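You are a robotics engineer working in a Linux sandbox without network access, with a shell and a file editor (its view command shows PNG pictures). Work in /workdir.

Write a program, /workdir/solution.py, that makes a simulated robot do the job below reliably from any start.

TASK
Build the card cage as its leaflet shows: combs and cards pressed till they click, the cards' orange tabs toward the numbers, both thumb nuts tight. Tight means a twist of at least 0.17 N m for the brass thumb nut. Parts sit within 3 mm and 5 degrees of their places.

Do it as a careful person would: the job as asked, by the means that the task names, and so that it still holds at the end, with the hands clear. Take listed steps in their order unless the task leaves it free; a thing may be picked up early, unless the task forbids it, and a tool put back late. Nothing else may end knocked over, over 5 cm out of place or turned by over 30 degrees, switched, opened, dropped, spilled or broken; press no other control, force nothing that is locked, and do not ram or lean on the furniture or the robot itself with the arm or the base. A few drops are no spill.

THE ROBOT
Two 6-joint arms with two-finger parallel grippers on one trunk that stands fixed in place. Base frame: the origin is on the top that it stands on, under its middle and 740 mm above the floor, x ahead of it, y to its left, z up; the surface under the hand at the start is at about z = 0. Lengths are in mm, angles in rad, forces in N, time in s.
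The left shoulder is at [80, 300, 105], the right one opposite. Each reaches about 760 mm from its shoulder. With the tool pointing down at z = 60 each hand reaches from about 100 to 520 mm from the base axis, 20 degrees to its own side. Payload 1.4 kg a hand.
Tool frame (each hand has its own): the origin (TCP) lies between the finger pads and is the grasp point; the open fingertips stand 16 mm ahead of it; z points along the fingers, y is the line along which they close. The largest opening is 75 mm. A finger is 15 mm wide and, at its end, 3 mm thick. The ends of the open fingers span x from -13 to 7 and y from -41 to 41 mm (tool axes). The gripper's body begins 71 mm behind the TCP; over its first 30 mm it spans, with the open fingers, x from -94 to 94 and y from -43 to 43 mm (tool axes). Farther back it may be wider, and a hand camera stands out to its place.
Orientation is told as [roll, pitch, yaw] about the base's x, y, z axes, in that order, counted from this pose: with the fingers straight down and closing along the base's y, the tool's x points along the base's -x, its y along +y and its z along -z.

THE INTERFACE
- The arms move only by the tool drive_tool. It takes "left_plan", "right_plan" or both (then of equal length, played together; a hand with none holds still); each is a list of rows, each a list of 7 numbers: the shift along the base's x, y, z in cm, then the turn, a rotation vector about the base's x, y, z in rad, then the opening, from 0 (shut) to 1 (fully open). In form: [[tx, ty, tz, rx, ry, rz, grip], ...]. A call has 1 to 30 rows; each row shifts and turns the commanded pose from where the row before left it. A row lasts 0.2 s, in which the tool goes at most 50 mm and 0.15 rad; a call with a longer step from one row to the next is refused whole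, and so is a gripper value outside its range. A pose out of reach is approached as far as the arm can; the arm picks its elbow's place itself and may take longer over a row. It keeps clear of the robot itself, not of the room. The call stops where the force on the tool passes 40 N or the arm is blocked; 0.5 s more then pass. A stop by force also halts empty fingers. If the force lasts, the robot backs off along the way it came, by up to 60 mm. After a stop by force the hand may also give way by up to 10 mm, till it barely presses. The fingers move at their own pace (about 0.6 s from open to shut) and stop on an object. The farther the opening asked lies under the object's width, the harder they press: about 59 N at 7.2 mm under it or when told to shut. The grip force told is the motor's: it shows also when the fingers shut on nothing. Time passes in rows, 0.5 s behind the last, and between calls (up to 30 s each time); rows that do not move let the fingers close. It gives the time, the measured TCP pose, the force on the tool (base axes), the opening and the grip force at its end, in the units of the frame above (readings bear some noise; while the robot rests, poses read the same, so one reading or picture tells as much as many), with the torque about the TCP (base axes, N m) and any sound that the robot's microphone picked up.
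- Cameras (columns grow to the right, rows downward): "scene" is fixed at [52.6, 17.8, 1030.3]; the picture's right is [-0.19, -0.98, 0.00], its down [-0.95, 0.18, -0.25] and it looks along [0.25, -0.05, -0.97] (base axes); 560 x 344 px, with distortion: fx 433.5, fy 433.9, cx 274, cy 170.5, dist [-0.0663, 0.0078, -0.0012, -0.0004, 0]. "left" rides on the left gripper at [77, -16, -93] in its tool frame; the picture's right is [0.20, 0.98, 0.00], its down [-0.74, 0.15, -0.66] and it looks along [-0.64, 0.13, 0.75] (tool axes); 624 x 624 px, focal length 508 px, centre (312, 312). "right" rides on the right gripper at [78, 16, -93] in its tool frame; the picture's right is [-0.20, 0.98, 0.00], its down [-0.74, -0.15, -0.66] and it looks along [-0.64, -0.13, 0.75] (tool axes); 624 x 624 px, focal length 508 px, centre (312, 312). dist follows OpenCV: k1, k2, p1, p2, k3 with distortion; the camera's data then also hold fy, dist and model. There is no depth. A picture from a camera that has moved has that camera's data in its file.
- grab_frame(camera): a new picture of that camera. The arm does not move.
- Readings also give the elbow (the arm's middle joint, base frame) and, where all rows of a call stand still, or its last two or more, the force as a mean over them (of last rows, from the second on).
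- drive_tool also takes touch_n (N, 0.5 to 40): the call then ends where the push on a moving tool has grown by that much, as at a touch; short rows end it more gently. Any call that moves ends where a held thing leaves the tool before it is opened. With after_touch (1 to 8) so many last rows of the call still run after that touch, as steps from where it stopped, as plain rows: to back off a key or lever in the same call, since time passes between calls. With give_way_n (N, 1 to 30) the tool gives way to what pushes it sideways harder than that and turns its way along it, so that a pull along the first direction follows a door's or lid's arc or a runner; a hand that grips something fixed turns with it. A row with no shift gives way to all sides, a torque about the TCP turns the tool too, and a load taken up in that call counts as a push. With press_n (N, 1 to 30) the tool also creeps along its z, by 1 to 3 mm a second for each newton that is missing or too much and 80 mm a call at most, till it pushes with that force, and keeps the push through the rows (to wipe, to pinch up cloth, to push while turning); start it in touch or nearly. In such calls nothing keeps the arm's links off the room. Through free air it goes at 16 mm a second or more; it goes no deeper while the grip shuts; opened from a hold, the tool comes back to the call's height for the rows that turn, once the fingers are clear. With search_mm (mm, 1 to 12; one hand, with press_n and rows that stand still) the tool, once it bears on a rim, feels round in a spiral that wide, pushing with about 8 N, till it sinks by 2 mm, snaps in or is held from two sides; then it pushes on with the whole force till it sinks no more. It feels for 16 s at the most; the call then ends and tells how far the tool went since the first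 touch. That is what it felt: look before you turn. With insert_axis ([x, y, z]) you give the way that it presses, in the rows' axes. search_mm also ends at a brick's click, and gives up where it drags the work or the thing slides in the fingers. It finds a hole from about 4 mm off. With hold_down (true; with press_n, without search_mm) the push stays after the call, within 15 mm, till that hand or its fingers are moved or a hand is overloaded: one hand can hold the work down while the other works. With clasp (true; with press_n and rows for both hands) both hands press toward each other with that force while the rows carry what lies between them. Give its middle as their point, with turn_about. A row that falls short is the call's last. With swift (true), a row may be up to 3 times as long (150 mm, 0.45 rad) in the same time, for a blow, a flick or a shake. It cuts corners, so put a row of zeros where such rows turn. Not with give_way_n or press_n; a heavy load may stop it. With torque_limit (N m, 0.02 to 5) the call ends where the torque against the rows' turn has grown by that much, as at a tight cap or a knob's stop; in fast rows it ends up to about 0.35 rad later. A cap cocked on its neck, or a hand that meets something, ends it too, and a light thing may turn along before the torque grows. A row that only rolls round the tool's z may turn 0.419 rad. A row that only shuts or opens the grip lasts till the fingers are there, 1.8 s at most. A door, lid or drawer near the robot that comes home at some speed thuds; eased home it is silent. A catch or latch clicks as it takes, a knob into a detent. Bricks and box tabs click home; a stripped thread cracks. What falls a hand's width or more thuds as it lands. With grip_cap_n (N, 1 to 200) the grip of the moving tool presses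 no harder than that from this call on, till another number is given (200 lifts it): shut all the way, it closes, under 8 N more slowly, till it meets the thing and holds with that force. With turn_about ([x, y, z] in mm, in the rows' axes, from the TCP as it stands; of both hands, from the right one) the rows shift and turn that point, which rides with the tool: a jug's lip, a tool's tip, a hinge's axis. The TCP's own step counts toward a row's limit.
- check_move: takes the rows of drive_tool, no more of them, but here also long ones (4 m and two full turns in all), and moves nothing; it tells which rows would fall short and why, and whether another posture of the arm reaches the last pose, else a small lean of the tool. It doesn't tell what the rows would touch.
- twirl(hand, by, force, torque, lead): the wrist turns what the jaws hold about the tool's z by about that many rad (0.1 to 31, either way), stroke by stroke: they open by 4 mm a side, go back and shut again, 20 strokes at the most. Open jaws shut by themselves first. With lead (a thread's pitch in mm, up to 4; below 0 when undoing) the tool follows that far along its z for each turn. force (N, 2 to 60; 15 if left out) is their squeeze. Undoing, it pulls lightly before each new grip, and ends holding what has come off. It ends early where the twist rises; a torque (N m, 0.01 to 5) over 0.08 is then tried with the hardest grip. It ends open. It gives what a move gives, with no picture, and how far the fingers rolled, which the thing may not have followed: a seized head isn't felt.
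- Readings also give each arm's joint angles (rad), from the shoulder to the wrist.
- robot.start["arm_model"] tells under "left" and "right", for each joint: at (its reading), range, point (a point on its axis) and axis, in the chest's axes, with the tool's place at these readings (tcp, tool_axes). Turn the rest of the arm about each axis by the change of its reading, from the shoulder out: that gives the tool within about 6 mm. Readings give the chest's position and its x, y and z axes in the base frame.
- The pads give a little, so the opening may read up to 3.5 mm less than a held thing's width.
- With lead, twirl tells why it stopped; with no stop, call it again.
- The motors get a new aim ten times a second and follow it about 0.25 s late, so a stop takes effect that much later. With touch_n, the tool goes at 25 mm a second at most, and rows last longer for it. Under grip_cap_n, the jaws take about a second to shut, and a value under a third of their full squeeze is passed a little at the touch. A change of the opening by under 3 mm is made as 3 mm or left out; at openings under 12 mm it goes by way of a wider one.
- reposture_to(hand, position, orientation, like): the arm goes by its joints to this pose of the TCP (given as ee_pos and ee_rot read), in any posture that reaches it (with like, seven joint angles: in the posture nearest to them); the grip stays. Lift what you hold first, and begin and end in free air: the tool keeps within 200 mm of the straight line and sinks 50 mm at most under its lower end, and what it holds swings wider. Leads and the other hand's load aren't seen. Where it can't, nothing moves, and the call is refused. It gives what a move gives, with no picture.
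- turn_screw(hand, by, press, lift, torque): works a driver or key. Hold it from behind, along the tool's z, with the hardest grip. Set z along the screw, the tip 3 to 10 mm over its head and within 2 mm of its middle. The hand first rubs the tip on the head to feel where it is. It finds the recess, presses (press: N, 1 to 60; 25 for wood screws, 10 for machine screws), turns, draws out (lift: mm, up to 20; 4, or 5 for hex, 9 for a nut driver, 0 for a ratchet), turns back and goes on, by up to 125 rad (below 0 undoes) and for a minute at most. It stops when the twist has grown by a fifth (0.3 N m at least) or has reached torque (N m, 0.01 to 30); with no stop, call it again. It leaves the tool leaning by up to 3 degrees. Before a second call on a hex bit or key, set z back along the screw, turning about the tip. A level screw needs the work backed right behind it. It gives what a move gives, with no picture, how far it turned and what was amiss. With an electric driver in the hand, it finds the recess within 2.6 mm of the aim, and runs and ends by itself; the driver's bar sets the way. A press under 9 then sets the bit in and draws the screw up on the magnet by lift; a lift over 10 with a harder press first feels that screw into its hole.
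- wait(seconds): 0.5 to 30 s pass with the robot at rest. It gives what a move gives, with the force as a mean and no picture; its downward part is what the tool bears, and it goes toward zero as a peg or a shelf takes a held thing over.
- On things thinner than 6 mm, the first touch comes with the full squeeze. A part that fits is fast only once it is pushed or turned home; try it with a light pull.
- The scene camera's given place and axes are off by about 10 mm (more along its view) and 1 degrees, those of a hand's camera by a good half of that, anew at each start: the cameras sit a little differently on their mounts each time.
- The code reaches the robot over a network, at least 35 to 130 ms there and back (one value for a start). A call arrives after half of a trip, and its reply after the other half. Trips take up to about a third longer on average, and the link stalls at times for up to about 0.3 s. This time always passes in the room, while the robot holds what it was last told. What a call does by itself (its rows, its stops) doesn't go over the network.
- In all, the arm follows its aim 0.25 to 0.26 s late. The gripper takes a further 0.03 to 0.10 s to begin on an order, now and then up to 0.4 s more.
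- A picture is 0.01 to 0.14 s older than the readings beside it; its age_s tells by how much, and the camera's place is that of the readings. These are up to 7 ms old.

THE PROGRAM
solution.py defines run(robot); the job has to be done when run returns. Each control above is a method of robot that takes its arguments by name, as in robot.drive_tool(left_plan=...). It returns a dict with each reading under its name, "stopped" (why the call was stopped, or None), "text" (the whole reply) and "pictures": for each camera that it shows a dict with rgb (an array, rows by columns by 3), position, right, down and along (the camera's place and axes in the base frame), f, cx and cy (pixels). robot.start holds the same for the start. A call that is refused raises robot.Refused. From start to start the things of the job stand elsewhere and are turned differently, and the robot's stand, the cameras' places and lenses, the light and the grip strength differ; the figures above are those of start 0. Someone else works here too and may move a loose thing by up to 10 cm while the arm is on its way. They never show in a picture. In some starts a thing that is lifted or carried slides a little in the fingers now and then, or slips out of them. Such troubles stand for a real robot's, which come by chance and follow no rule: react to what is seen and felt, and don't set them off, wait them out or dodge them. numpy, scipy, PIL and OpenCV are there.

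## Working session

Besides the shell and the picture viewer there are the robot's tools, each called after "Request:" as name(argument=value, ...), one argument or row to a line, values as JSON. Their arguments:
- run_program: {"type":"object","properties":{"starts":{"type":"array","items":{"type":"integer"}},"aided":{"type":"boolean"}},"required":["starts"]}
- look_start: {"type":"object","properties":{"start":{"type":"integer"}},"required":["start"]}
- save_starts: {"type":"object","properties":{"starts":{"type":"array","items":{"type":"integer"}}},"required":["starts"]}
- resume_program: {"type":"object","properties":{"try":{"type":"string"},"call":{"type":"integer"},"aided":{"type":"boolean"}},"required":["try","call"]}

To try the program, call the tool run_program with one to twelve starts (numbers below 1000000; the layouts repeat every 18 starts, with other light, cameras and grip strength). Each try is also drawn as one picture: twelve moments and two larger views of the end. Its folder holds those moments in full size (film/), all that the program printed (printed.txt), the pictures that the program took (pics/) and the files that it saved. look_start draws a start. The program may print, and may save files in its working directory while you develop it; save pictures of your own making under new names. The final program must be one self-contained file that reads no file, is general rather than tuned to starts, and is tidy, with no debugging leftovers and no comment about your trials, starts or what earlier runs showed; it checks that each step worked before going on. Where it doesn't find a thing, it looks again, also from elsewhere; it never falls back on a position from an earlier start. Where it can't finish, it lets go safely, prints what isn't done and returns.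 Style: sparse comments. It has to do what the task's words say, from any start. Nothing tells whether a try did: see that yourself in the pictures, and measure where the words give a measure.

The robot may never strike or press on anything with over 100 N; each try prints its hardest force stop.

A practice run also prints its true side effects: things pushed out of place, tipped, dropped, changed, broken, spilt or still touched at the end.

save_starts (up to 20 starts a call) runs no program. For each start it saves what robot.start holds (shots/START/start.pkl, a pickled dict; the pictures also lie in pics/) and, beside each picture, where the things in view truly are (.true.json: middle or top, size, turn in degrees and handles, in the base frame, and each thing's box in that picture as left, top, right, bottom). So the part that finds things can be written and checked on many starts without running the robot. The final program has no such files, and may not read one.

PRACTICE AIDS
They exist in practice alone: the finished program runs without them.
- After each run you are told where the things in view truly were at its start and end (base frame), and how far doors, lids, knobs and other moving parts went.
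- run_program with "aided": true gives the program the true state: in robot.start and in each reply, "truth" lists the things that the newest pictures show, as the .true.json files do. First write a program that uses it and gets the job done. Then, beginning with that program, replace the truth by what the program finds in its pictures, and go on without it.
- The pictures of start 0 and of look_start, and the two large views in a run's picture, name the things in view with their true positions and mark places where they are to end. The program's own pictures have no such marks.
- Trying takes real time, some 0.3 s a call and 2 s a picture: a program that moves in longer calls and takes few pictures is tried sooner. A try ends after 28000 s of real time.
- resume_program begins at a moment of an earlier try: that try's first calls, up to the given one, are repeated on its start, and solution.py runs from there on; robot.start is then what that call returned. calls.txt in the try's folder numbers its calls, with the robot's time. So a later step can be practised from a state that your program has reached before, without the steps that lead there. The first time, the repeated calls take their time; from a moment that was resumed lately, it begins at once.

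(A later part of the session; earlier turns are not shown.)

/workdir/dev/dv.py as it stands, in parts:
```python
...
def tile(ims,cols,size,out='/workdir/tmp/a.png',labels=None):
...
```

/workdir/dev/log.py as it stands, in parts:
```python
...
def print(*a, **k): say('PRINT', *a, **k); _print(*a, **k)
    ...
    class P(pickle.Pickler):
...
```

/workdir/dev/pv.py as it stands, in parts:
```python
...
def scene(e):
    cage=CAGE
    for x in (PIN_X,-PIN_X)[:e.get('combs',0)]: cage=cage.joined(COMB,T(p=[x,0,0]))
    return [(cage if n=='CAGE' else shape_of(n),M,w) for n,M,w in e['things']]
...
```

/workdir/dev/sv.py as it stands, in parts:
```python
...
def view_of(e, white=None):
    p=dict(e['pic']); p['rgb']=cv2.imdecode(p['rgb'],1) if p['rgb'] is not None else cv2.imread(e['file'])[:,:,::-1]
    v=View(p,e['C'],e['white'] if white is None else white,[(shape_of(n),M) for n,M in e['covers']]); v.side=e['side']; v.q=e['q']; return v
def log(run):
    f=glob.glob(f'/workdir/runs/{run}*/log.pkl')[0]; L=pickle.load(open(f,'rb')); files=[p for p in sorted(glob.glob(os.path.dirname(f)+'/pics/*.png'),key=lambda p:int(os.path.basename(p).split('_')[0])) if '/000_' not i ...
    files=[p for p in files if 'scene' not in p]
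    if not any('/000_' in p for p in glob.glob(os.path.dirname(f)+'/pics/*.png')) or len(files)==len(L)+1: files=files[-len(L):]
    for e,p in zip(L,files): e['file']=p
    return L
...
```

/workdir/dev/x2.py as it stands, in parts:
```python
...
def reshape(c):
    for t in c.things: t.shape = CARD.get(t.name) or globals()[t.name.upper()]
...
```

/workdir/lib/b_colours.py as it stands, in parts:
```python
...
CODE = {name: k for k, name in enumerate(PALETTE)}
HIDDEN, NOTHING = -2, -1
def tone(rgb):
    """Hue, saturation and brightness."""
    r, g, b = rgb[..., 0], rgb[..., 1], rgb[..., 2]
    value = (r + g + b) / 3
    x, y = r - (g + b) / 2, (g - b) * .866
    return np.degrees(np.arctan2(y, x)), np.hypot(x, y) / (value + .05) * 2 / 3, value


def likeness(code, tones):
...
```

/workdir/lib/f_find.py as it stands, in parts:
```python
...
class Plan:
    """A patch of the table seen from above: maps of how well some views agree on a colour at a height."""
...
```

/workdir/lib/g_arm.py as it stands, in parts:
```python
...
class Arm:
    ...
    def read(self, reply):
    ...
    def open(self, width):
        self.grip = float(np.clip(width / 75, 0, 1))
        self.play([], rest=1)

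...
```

```bash
cd /workdir && cat > dev/h2.py <<'E'
"h2.py RUN colour idx..: likeness maps"
import sys
B=sys.argv[1:]; sys.argv=['x']
exec(open('/workdir/dev/pv.py').read())
L=log(B[0]); ims=[]; low=[]
for i in map(int,B[2:]):
    v=view_of(L[i]); P=Plan([v],(0,0),(10,10),[(s,M) for s,M,w in scene(L[i])]); far,col=(a.reshape(156,156) for a in P.known[v]); code=CODE[B[1]]
    im=cv2.resize(np.clip(v.rgb[:,:,::-1]*150,0,255).astype(np.uint8),(312,312))
    like=(likeness(code,v.tones)*255).astype(np.uint8); ex=cv2.resize(np.uint8(np.isin(col,(code,HIDDEN,CODE['paper']))),(312,312),interpolation=0)
    m=np.dstack([like,like,like]); m[ex>0]=m[ex>0]//2*np.array([0,1,1],np.uint8)+np.array([110,0,0],np.uint8)
    ims.append(im[::-1,::-1].copy()); low.append(m[::-1,::-1].copy())
tile(ims+low,len(ims),1560//max(4,len(ims)))
E
python3 dev/h2.py 033_start8 cream 70 71 72 74 75; cp tmp/a.png tmp/b.png; python3 dev/h2.py 033_start11 black 107 108 109 110; python3 -c "
import cv2,numpy as np
a,b=cv2.imread('/workdir/tmp/b.png'),cv2.imread('/workdir/tmp/a.png'); cv2.imwrite('/workdir/tmp/a.png',np.vstack([a,b]))"
```

```text
(no output)
```

View /workdir/tmp/a.png

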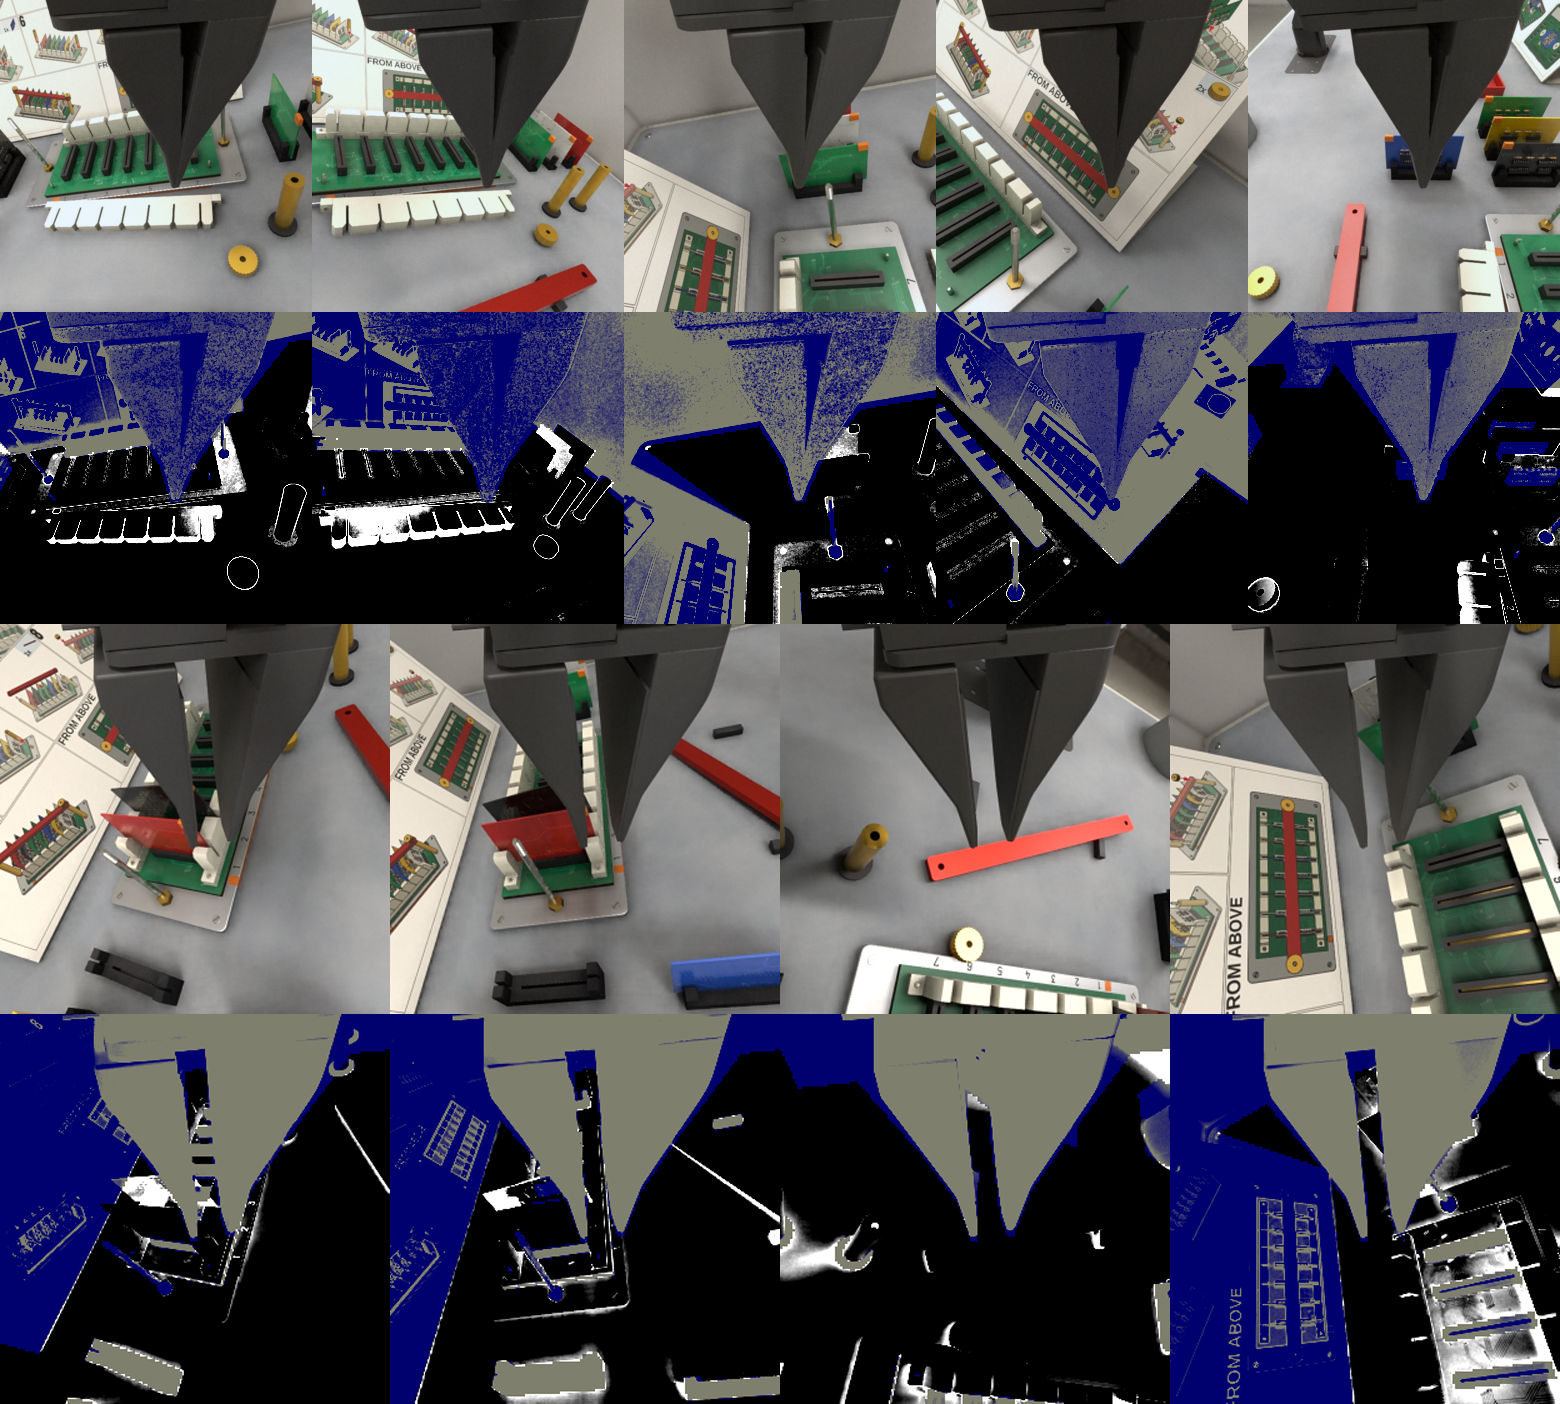

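```bash
cd /workdir && cat > tmp/z.py <<'E'
import sys; sys.argv=['x']
exec(open('/workdir/dev/pv.py').read())
np.set_printoptions(precision=2,suppress=True,linewidth=200)
for run,i in (('033_start8',70),('033_start8',71),('033_start8',77),('033_start3',78),('033_start3',83),('033_start11',109)):
    L=log(run); v=view_of(L[i]); raw=v.picture['rgb']; print(run,i,v.white)
    h,s,val=tone(v.rgb)
    for lo,hi in ((1.0,1.15),(1.15,1.3),(1.3,1.45),(1.45,1.6),(1.6,3)):
        m=(val>lo)&(val<=hi)&(s<.2); m[400:]=False
        if m.sum()>200: print('  ',lo,m.sum(),np.median(raw[m],0),'hue %.0f sat %.3f'%(np.median(h[m]),np.median(s[m])))
E
python3 tmp/z.py
```

```text
033_start8 70 [163.21 155.06 147.03]
   1.0 47252 [175. 166. 156.] hue 3 sat 0.005
   1.15 37678 [194. 184. 175.] hue -10 sat 0.004
   1.3 2948 [245. 227. 200.] hue 43 sat 0.051
   1.45 10610 [255. 247. 223.] hue 82 sat 0.030
   1.6 10263 [255. 255. 246.] hue -161 sat 0.041
033_start8 71 [163.21 155.06 147.03]
   1.0 83897 [174. 165. 155.] hue 16 sat 0.005
   1.15 11977 [191. 181. 172.] hue 18 sat 0.004
   1.3 1586 [248. 230. 204.] hue 53 sat 0.052
   1.45 16797 [255. 250. 219.] hue 84 sat 0.045
   1.6 1268 [255.  255.  249.5] hue -150 sat 0.046
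033_start8 77 [163.21 155.06 147.03]
   1.0 29579 [177. 168. 157.] hue 33 sat 0.006
   1.15 43574 [198. 188. 178.] hue 4 sat 0.004
   1.3 3741 [240. 220. 191.] hue 44 sat 0.077
   1.45 8909 [255. 252. 222.] hue 93 sat 0.045
   1.6 15322 [255. 255. 251.] hue -151 sat 0.051
033_start3 78 [128.07 131.05 130.18]
   1.0 73502 [140. 144. 143.] hue -50 sat 0.006
   1.15 55421 [157. 160. 159.] hue 14 sat 0.005
   1.3 8784 [170. 174. 171.] hue 34 sat 0.007
   1.45 6038 [210. 205. 185.] hue 42 sat 0.083
   1.6 9522 [234. 229. 205.] hue 43 sat 0.085
033_start3 83 [128.07 131.05 130.18]
   1.0 23931 [132. 135. 134.] hue -16 sat 0.006
   1.15 8317 [173. 170. 151.] hue 43 sat 0.083
   1.3 15766 [183. 180. 161.] hue 43 sat 0.084
   1.45 1360 [200. 196. 176.] hue 43 sat 0.082
033_start11 109 [112.84 111.92 110.55]
   1.0 72989 [122. 120. 118.] hue 22 sat 0.006
   1.15 27606 [135. 133. 131.] hue 27 sat 0.005
   1.3 1770 [161. 158. 151.] hue 37 sat 0.019
   1.45 2159 [179. 174. 166.] hue 38 sat 0.018
   1.6 17135 [212. 203. 193.] hue 33 sat 0.019
```

```bash
cd /workdir && wc -l lib/*.py dev/*.py && cat mk
```

```text
   140 lib/a_base.py
    38 lib/b_colours.py
    83 lib/c_shape.py
   130 lib/d_parts.py
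   167 lib/e_vision.py
   129 lib/f_find.py
   256 lib/g_arm.py
   164 lib/h_cell.py
    90 lib/i_kinds.py
   150 lib/j_survey.py
   190 lib/k_plan.py
   228 lib/l_handle.py
   243 lib/m_job.py
    38 dev/arm0.py
    30 dev/ba0.py
    28 dev/c1.py
    15 dev/c2.py
    20 dev/c3.py
    13 dev/col0.py
    12 dev/crops.py
    25 dev/d1.py
    16 dev/d2.py
    26 dev/d3.py
     4 dev/dog.py
    42 dev/drop.py
    58 dev/dv.py
    10 dev/e1.py
    36 dev/e2.py
    26 dev/e3.py
    21 dev/e4.py
     9 dev/ed.py
    26 dev/h1.py
    12 dev/h2.py
    44 dev/kin.py
    17 dev/kin0.py
    45 dev/lay.py
   130 dev/log.py
     5 dev/mod0.py
     4 dev/p1.py
    23 dev/p2.py
    42 dev/p3.py
    20 dev/plot.py
    21 dev/pv.py
     1 dev/r.py
    44 dev/refine.py
    21 dev/sh.py
    15 dev/show.py
    11 dev/st.py
    51 dev/sv.py
    23 dev/t1.py
    11 dev/t10.py
    16 dev/t11.py
    15 dev/t12.py
    13 dev/t13.py
    10 dev/t14.py
    26 dev/t15.py
    30 dev/t16.py
    35 dev/t17.py
    25 dev/t18.py
    39 dev/t19.py
    28 dev/t2.py
    11 dev/t20.py
    16 dev/t21.py
    16 dev/t22.py
    17 dev/t3.py
    22 dev/t4.py
    41 dev/t5.py
    65 dev/t6.py
    33 dev/t7.py
    20 dev/t8.py
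    35 dev/t9.py
   166 dev/vis.py
    33 dev/x0.py
    18 dev/x1.py
   175 dev/x2.py
    40 dev/x3.py
     8 dev/x4.py
    14 dev/x5.py
    21 dev/x6.py
    37 dev/x7.py
    11 dev/zoom.py
  4039 total
#!/bin/bash
# ./mk [dev files]; LIMIT=seconds for the watchdog of dev builds
cd /workdir
if [ $# -gt 0 ]; then (cat lib/*.py "$@"; sed "s/LIMIT/${LIMIT:-2700}/" dev/dog.py) > solution.py; else cat lib/*.py > solution.py; fi
python3 -m py_compile solution.py
```

```bash
cd /workdir && cat lib/a_base.py lib/b_colours.py lib/c_shape.py lib/d_parts.py
```

```text
"""Builds the card cage: two combs, seven cards, two pillars, the bar and two thumb nuts."""
import collections
import contextlib
import dataclasses
import functools
import itertools
import operator

import cv2
import numpy as np
from scipy.spatial import ConvexHull
from scipy.spatial.transform import Rotation

PI = np.pi
UP = np.array([0., 0., 1.])
RNG = np.random.default_rng(1)
first = operator.itemgetter(0)


class Trouble(Exception):
    """A step did not work out."""


class NoWay(Trouble):
    """No free way leads to a posture."""


# ---------------------------------------------------------------- geometry

def Rx(a):
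    c, s = np.cos(a), np.sin(a)
    return np.array([[1, 0, 0], [0, c, -s], [0, s, c]])


def Ry(a):
    c, s = np.cos(a), np.sin(a)
    return np.array([[c, 0, s], [0, 1, 0], [-s, 0, c]])


def Rz(a):
    c, s = np.cos(a), np.sin(a)
    return np.array([[c, -s, 0], [s, c, 0], [0, 0, 1]])


def T(R=np.eye(3), p=(0, 0, 0)):
    M = np.eye(4)
    M[:3, :3], M[:3, 3] = R, p
    return M


def inv(M):
    return T(M[:3, :3].T, -M[:3, :3].T @ M[:3, 3])


def at(M, X):
    return np.asarray(X, float) @ M[:3, :3].T + M[:3, 3]


def moved(M, d):
    return T(M[:3, :3], M[:3, 3] + d)


def rotv(w):
    return Rotation.from_rotvec(w).as_matrix()


def nudge(M, d):
    """M shifted by d[:3] and turned about its own origin by d[3:]."""
    return T(rotv(d[3:]) @ M[:3, :3], M[:3, 3] + d[:3])


def gap(A, B):
    """The nudge that takes B to A."""
    return np.r_[A[:3, 3] - B[:3, 3], Rotation.from_matrix(A[:3, :3] @ B[:3, :3].T).as_rotvec()]


def norm(v):
    return np.linalg.norm(v, axis=-1)


def unit(v):
    return v / (norm(v)[..., None] + 1e-12)


def ramp(x, a, b):
    return np.clip((x - a) / (b - a), 0, 1)


def spread(mm, rad):
    return np.diag(np.r_[np.ones(3) * mm, np.ones(3) * rad] ** 2)


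# ---------------------------------------------------------------- kinematics

SIGN = {'left': 1, 'right': -1}
DOWN = np.diag([-1., 1, -1])
FLANGE, TCP = Ry(PI / 2), np.array([166.3, 0, -44])
LOW = np.array([-2.5, -1.535, -1.1, -1.535, -1.42, -2.059])
HIGH = np.array([2.5, 2.059, 1.483, 1.535, 1.42, 2.059])


def chain(side, q):
    """The places of shoulder, elbow, forearm root and both wrist joints, and the tool's pose."""
    R = Rz(q[0])
    shoulder = np.array([60, 300 * SIGN[side], 105.]) + 20 * R[:, 0]
    R = R @ Ry(q[1])
    elbow = shoulder + 264 * R[:, 2]
    R = R @ Ry(q[2])
    root = elbow + R @ [40, 0, 60]
    wrist = root + 205 * R[:, 0]
    R = R @ Ry(q[3])
    swivel = wrist + 74 * R[:, 0]
    R = R @ Rz(q[4]) @ Rx(q[5])
    return np.array([shoulder, elbow, root, wrist, swivel]), T(R @ FLANGE, swivel + R @ TCP)


def fk(side, q):
    return chain(side, q)[1]


def ik(side, M):
    """Joint angles for a tool pose; beyond their limits where it is out of reach."""
    R = M[:3, :3] @ FLANGE.T
    w = M[:3, 3] - R @ TCP - [60, 300 * SIGN[side], 105.]
    q1 = np.arctan2(w[1], w[0])
    Q = Rz(-q1) @ R
    pitch = np.arctan2(-Q[2, 0], Q[0, 0])
    r, z = np.hypot(w[0], w[1]) - 20 - 74 * np.cos(pitch), w[2] + 74 * np.sin(pitch)
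    upper, fore, d = 264., np.hypot(245, 60), np.clip(np.hypot(r, z), 20, 516)
    q2 = np.arctan2(r, z) - np.arccos((upper ** 2 + d ** 2 - fore ** 2) / (2 * upper * d))
    q3 = PI / 2 + np.arctan2(60, 245) - np.arccos((upper ** 2 + fore ** 2 - d ** 2) / (2 * upper * fore))
    return np.array([q1, q2, q3, pitch - q2 - q3, np.arcsin(np.clip(Q[1, 0], -1, 1)), np.arctan2(-Q[1, 2], Q[1, 1])])


def leeway(q):
    """How far joint angles stay from their limits, and the wrist from the shoulder's axis."""
    out = 20 + 264 * np.sin(q[1]) + 245 * np.cos(q[1] + q[2]) + 60 * np.sin(q[1] + q[2]) + 74 * np.cos(q[1:4].sum())
    return min(np.min(q - LOW), np.min(HIGH - q), (out - 70) / 300)


# ---------------------------------------------------------------- colours

# Per colour, with the table top as grey of brightness 1: hue and its tolerance in degrees,
# then the ramps (from, to) of saturation and of brightness that rise into it and fall out of it.
PALETTE = {
    'other': (0, 999, (-2, -1, 8, 9), (-2, -1, 8, 9)),
    'green': (143, 28, (.07, .18, 8, 9), (.03, .08, 8, 9)),
    'black': (0, 999, (-2, -1, .2, .35), (-2, -1, .45, .65)),
    'grey': (0, 999, (-2, -1, .1, .18), (.25, .42, 8, 9)),
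    'cream': (45, 32, (.025, .05, .18, .28), (.2, .35, 8, 9)),
    'paper': (40, 35, (.025, .045, .16, .26), (.5, .8, 8, 9)),
    'white': (50, 45, (.012, .03, .12, .2), (.25, .42, 8, 9)),
    'brass': (44, 16, (.13, .28, 8, 9), (.08, .16, 8, 9)),
    'orange': (23, 13, (.3, .5, 8, 9), (.15, .3, 8, 9)),
    'red': (3, 14, (.25, .45, 8, 9), (.05, .12, 8, 9)),
    'yellow': (46, 13, (.2, .38, 8, 9), (.1, .2, 8, 9)),
    'blue': (225, 22, (.1, .25, 8, 9), (.06, .14, 8, 9)),
}
CODE = {name: k for k, name in enumerate(PALETTE)}
HIDDEN, NOTHING = -2, -1


def tone(rgb):
    """Hue, saturation and brightness."""
    r, g, b = rgb[..., 0], rgb[..., 1], rgb[..., 2]
    value = (r + g + b) / 3
    x, y = r - (g + b) / 2, (g - b) * .866
    return np.degrees(np.arctan2(y, x)), np.hypot(x, y) / (value + .05) * 2 / 3, value


def likeness(code, tones):
    hue, tolerance, *ramps = list(PALETTE.values())[code]
    like = ramp(np.abs((tones[0] - hue + 180) % 360 - 180), tolerance * 1.2, tolerance * .7)
    for x, (a, b, c, d) in zip(tones[1:], ramps):
        like = like * ramp(x, a, b) * ramp(x, d, c)
    return like


# ---------------------------------------------------------------- shapes

def box(x, y, z):
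    return np.array(list(itertools.product(x, y, z)), float)


def rod(x, y, r, z, n=24):
    turns = (np.arange(n) + .5) * 2 * PI / n
    return np.array([[x + r * np.cos(a), y + r * np.sin(a), h] for a in turns for h in z])


def hole(x, y, z, r, colour, n=10):
    """Outline points of a dark hole in a face that looks up (z above 0) or down."""
    turns = np.arange(n) * 2 * PI / n
    return [[x + r * c, y + r * s, z, -s, c, 0, 0, 0, 1 if z > 0 else -1, -c, -s, 0, CODE[colour], CODE['other']]
            for c, s in zip(np.cos(turns), np.sin(turns))]


class Shape:
    """Convex solids (corners, colour), points along their edges, and boxes that enclose them.

    A face loses its colour where the cosine of the viewing angle is below `sheen`.
    """

    def __init__(self, solids, marks=(), step=3., bulk=None, sheen=0.):
        self.solids, self.sheen = solids, sheen
        self.corners = np.vstack([V for V, _ in solids])
        self.low, self.high = self.corners.min(0), self.corners.max(0)
        self.middle = (self.low + self.high) / 2
        self.bulk = [(T(p=(V.min(0) + V.max(0)) / 2), np.ptp(V, axis=0) / 2) for V in bulk or [self.corners]]
        self.parts, rows = [], list(marks)
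        for V, colour in solids:
            hull, code = ConvexHull(V), CODE.get(colour, HIDDEN)
            self.parts.append((np.unique(hull.equations.round(5), axis=0), code, V.mean(0), norm(V - V.mean(0)).max()))
            for i, k in np.ndindex(hull.neighbors.shape if colour not in (None, 'grey') else (0, 0)):
                n1, n2 = hull.equations[[i, hull.neighbors[i, k]], :3]
                if hull.neighbors[i, k] > i and n1 @ n2 < .9995:
                    a, b = V[np.delete(hull.simplices[i], k)]
                    n = max(1, int(norm(b - a) / step))
                    rows += [[*(a + (b - a) * (m + .5) / n), *unit(b - a), *n1, *n2, code, NOTHING] for m in range(n)]
        rows = np.array(rows).reshape(-1, 14)
        self.P, self.tangent, self.n1, self.n2 = (rows[:, k:k + 3] for k in (0, 3, 6, 9))
        self.inside, self.outside = rows[:, 12].astype(int), rows[:, 13].astype(int)

    def joined(self, other, M):
        """This shape with another one fixed to it at M."""
        shape = Shape(self.solids + [(at(M, V), colour) for V, colour in other.solids], step=4)
        shape.bulk = self.bulk + [(M @ N, half) for N, half in other.bulk]
        return shape

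    def balls(self):
        """Points along the edges of the enclosing box, as balls of no radius."""
        rim = box(*[np.linspace(a, b, int((b - a) / 7) + 2) for a, b in zip(self.low, self.high)])
        rim = rim[((rim == self.low) | (rim == self.high)).sum(1) >= 2]
        return np.c_[rim, np.zeros(len(rim))]

    def probes(self):
        """Points within the shape and round it, the colour to look for at each, and what that colour counts there."""
        points, rows = RNG.uniform(self.low, self.high, (20000, 3)), []
        codes = list(dict.fromkeys(code for _, code, _, _ in self.parts if code > 0))
        for code, n, weight in zip(codes, (70, 6), (1, .3)):
            inside = np.any([(points @ E[:, :3].T + E[:, 3]).max(1) < 0 for E, own, _, _ in self.parts if own == code], 0)
            rows += [[*point, code, weight / n] for point in points[inside][:n]]
        rim = RNG.permutation(self.balls[:, :3])[:50]
        rim += 5. * (rim == self.high) - 5. * (rim == self.low)
        return np.array(rows + [[*point, codes[0], -.5 / len(rim)] for point in rim])

    def cast(self, eye, D):
        """Distance along each ray to the first solid, and that solid's colour."""
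        far, colour = np.full(len(D), np.inf), np.full(len(D), NOTHING)
        for E, code, centre, radius in self.parts:
            near = np.nonzero((centre - eye) @ (centre - eye) - (D @ (centre - eye)) ** 2 < radius ** 2)[0]
            if len(near):
                rate = D[near] @ E[:, :3].T
                t = -(E[:, :3] @ eye + E[:, 3]) / np.where(np.abs(rate) < 1e-9, 1e-9, rate)
                enter, leave = np.where(rate < 0, t, 0).max(1), np.where(rate >= 0, t, np.inf).min(1)
                hit = (enter < leave) & (enter < far[near])
                far[near[hit]], colour[near[hit]] = enter[hit], code
        return far, colour


# The cage's frame lies on its board, with slot 1 toward +y and the numbers toward -x.
# A part's frame lies at the middle of its underside and is turned as in the finished cage.
BOARD, PITCH, PIN_X, PIN_Y, STUD_Y, STUD_TOP = 11.6, 28., 41., 101., 124., 86.
CARDS = ['red', 'black', 'green', 'green', 'blue', 'yellow', 'white']


def cage_shape():
    sockets = [box((-33.2, 25.3), (k * PITCH - 4.4, k * PITCH + 4.4), (0, 12)) for k in range(-3, 4)]
    pins = [rod(x, y, 1.6, (0, 11), 4) for x in (PIN_X, -PIN_X) for y in (PIN_Y, -PIN_Y)]
    studs = [rod(0, y, r, z, 8) for y in (STUD_Y, -STUD_Y) for r, z in ((2.2, (0, STUD_TOP)), (6, (-6, 0)))]
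    board, spacer = (box((-51.8, 51.8), (-111.9, 111.9), z) for z in ((-1.06, 0), (-6, -1.06)))
    plate = box((-62, 62), (-138, 138), (-BOARD, -6))
    solids = [(board, 'green'), (plate, 'grey')] + [(V, 'black') for V in [spacer] + sockets]
    return Shape(solids + [(V, None) for V in pins + studs], step=4,
                 bulk=[plate, np.vstack([board, spacer]), np.vstack(sockets)] + pins + studs)


def comb_shape():
    solids = [box((-6, 6), (-106.1, 106.1), (0, 8.1))]
    slits = [-97.3] + [k * PITCH for k in range(-3, 4)] + [97.3]
    for a, b in zip(slits, slits[1:]):
        solids.append(np.vstack([box((-6, 6), (a + 1.2, b - 1.2), (8, 31.1)), box((-6, 6), (a + 3.8, b - 3.8), [35.2])]))
    holes = [mark for y in (PIN_Y, -PIN_Y) for z in (0, 8.1) for mark in hole(0, y, z, 1.9, 'cream')]
    return Shape([(V, 'cream') for V in solids], holes, 2.5)


def card_solids(colour):
    return [(box((-43.7, 43.7), (-.8, .8), (7.3, 63)), colour), (box((-30, 22), (-.8, .8), (0, 7.3)), 'other'),
            (box((-43.8, -34.2), (-2, 2), (55, 63.1)), 'orange'), (box((-30, 30), (-3.5, -.8), (14, 44)), None)]


def holder_solids():
    return [(box((-37.7, 37.7), (-8.7, 8.7), (-5, 7)), 'black'), (box((-37.7, -28), (-8.7, 8.7), (7, 20)), 'black'),
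            (box((28, 37.7), (-8.7, 8.7), (7, 20)), 'black')]


def bar_shape():
    V = np.vstack([box((-10, 10), (-132, 132), (0, 8.2)), box((-8, 8), (-134.1, 134.1), (0, 8.2))])
    return Shape([(V, 'red')], hole(0, STUD_Y, 8.2, 2.7, 'red') + hole(0, -STUD_Y, 8.2, 2.7, 'red'), sheen=.17)


def finger_solids():
    """The finger on the tool's +y side, its pad at y = 0."""
    levels = [box(x, y, [z]) for x, y, z in (((-6, 7.1), (-.3, 2.7), 16), ((-28.9, 7.1), (0, 7.5), -10.5),
                                             ((-51, 7.1), (2.3, 17.7), -35), ((-82, 7.1), (3, 30), -60))]
    return [(np.vstack(pair), None) for pair in zip(levels, levels[1:])]


def finger_outline(width):
    """The edges of both fingers that the hand's camera sees against the background."""
    corners = np.array([[-50.95, 2.31, -35], [-6.05, -.29, 14.98], [7.11, -.29, 16], [7.11, 2.74, 16],
                        [7.05, 7.5, -10.54], [7.1, 17.66, -35]]) + [0, width / 2, 0]
    outward = np.array([[0, -1, 0], [0, -1, 0], [0, 0, 1], [0, 1, 0], [0, 1, 0]])
    marks = [[*(a + (b - a) * (k + 1) / (n + 1)) * flip, *unit(b - a) * flip, .64, 0, -.75, *out * flip, CODE['black'], 0]
             for flip in ([1, 1, 1], [1, -1, 1])
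             for a, b, out, n in zip(corners, corners[1:], outward, (40, 5, 2, 12, 24)) for k in range(n)]
    return Shape([(box((-1, 1), (-1, 1), (-1, 1)), None)], marks)


CAGE, COMB, BAR = cage_shape(), comb_shape(), bar_shape()
CARD = {colour: Shape(card_solids(colour), step=2) for colour in CARDS}
HOLDER = Shape(holder_solids())
PILLAR = Shape([(rod(0, 0, 7.45, (0, 68.3)), 'brass')], hole(0, 0, 68.3, 2.5, 'brass'), 2)
PEG = Shape([(rod(0, 0, 12.9, (-4, 0)), 'black'), (rod(0, 0, 2, (0, 13), 4), None)],
            bulk=[box((-12, 12), (-12, 12), (-4, 0)), box((-2, 2), (-2, 2), (0, 13))])
NUT = Shape([(rod(0, 0, 12.55, (3.9, 13), 36), 'brass'), (rod(0, 0, 7.05, (0, 3.9), 18), 'brass')],
            hole(0, 0, 13, 2.6, 'brass') + hole(0, 0, 0, 2.6, 'brass'), 2)
LEAFLET = Shape([(np.array([[x, y, z] for y in (-210, 210) for x, z in ((-96, 0), (96, 0), (0, 265))]), 'paper')], step=8)
LEAFLET.bulk = [(T(Ry(s * .348), [-s * 29, 0, 126]), np.array([20, 210, 141.])) for s in (1, -1)]
LEAFLET_FOOT = Shape([(box((-6, 6), (-210, 210), (0, 1)), 'paper')])
BOARD_TOP = Shape([(box((-52, 52), (-112, 112), (-1, 0)), 'green')])
BOUNDS = [box((-900, 600), (-900, -367), (-20, 1500)), box((320, 600), (-900, 1200), (-20, 1500)),
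          box((-160, 600), (485, 1200), (-20, 275))]
BENCH = Shape([(V, None) for V in BOUNDS], bulk=BOUNDS)
TRAY = Shape([(box((-45, 45), (-45, 45), (0, 22)), 'red')], step=4)
REST = Shape([(box((-16, 16), (-5, 5), (0, 9)), 'black')], step=2)
FINGER = Shape(finger_solids())
PALM = Shape([(box((-100, 8), (-50, 50), (-100, -60)), None), (box((-84, -4), (-40, 40), (-200, -100)), None)])
CAMERA = Shape([(box((50, 115), (-40, 40), (-135, -70)), None), (box((-4, 60), (-14, 14), (-135, -100)), None)])
LINK = Shape([(box((-45, 45), (-45, 45), (-45, 305)), None)])
STANDS = [box((15, 105), (y - 45, y + 45), (0, 70)) for y in (300, -300)]
STANDS += [box((20, 100), (y - 102, y + 102), (0, 4)) for y in (300, -300)]
STANDS += [box((-90, 42), (-48, 48), (0, 40)), box((-70, 15), (-28, 28), (0, 900))]
TRUNK = Shape([(V, None) for V in STANDS], bulk=STANDS)
MIRROR = np.diag([1., -1, 1, 1])


def hand_covers(tool, width):
    apart = T(p=[0, width / 2, 0])
    return [(FINGER, tool @ apart), (FINGER, tool @ MIRROR @ apart), (PALM, tool)]


def link_cover(a, b):
    along = unit(b - a)
    across = unit(np.cross(along, UP + [1e-6, 0, 0]))
    return LINK, T(np.array([across, np.cross(along, across), along]).T, a)


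def finger_balls():
    balls = []
    for z in (14.5, 11, 7, 3, -2, -8, -15, -23, -33, -45, -59):
        r = np.interp(-z, (-16, 10.5, 35, 60), (1.5, 3.8, 8.9, 15))
        back = np.interp(-z, (-16, 35, 71), (-6, -51, -94))
        balls += [[x, r, z, r] for x in np.linspace(7.1 - r, back + r, int((7 - back) / (1.6 * r + 1.5)) + 1)]
    return np.array(balls)


FINGER_BALLS = finger_balls()
HAND_BALLS = np.array([[x, y, -82, 15] for x in (-80, -56, -32, -8) for y in (-32, -11, 11, 32)]
                      + [[-44, 0, z, 34] for z in (-110, -135, -160)] + [[-78, 0, -108, 20]]
                      + [[x, 0, -122 + x / 4, 13] for x in (-5, 15, 35, 55)]
                      + [[84, y, -101, 29] for y in (14, -14)], float)


def hand_balls(width):
    finger = FINGER_BALLS + [0, width / 2, 0, 0]
    return np.vstack([finger, finger * [1, -1, 1, 1], HAND_BALLS])


class Thing:
    """Something in the room. What has to be looked for has a kind."""

    def __init__(self, name, shape, M=None, kind=None):
        self.name, self.shape, self.M, self.kind = name, shape, M, kind
        self.home, self.fresh, self.hemmed, self.clicked, self.done = None, False, None, False, False

    @property
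    def centre(self):
        return at(self.M, self.shape.middle)
```

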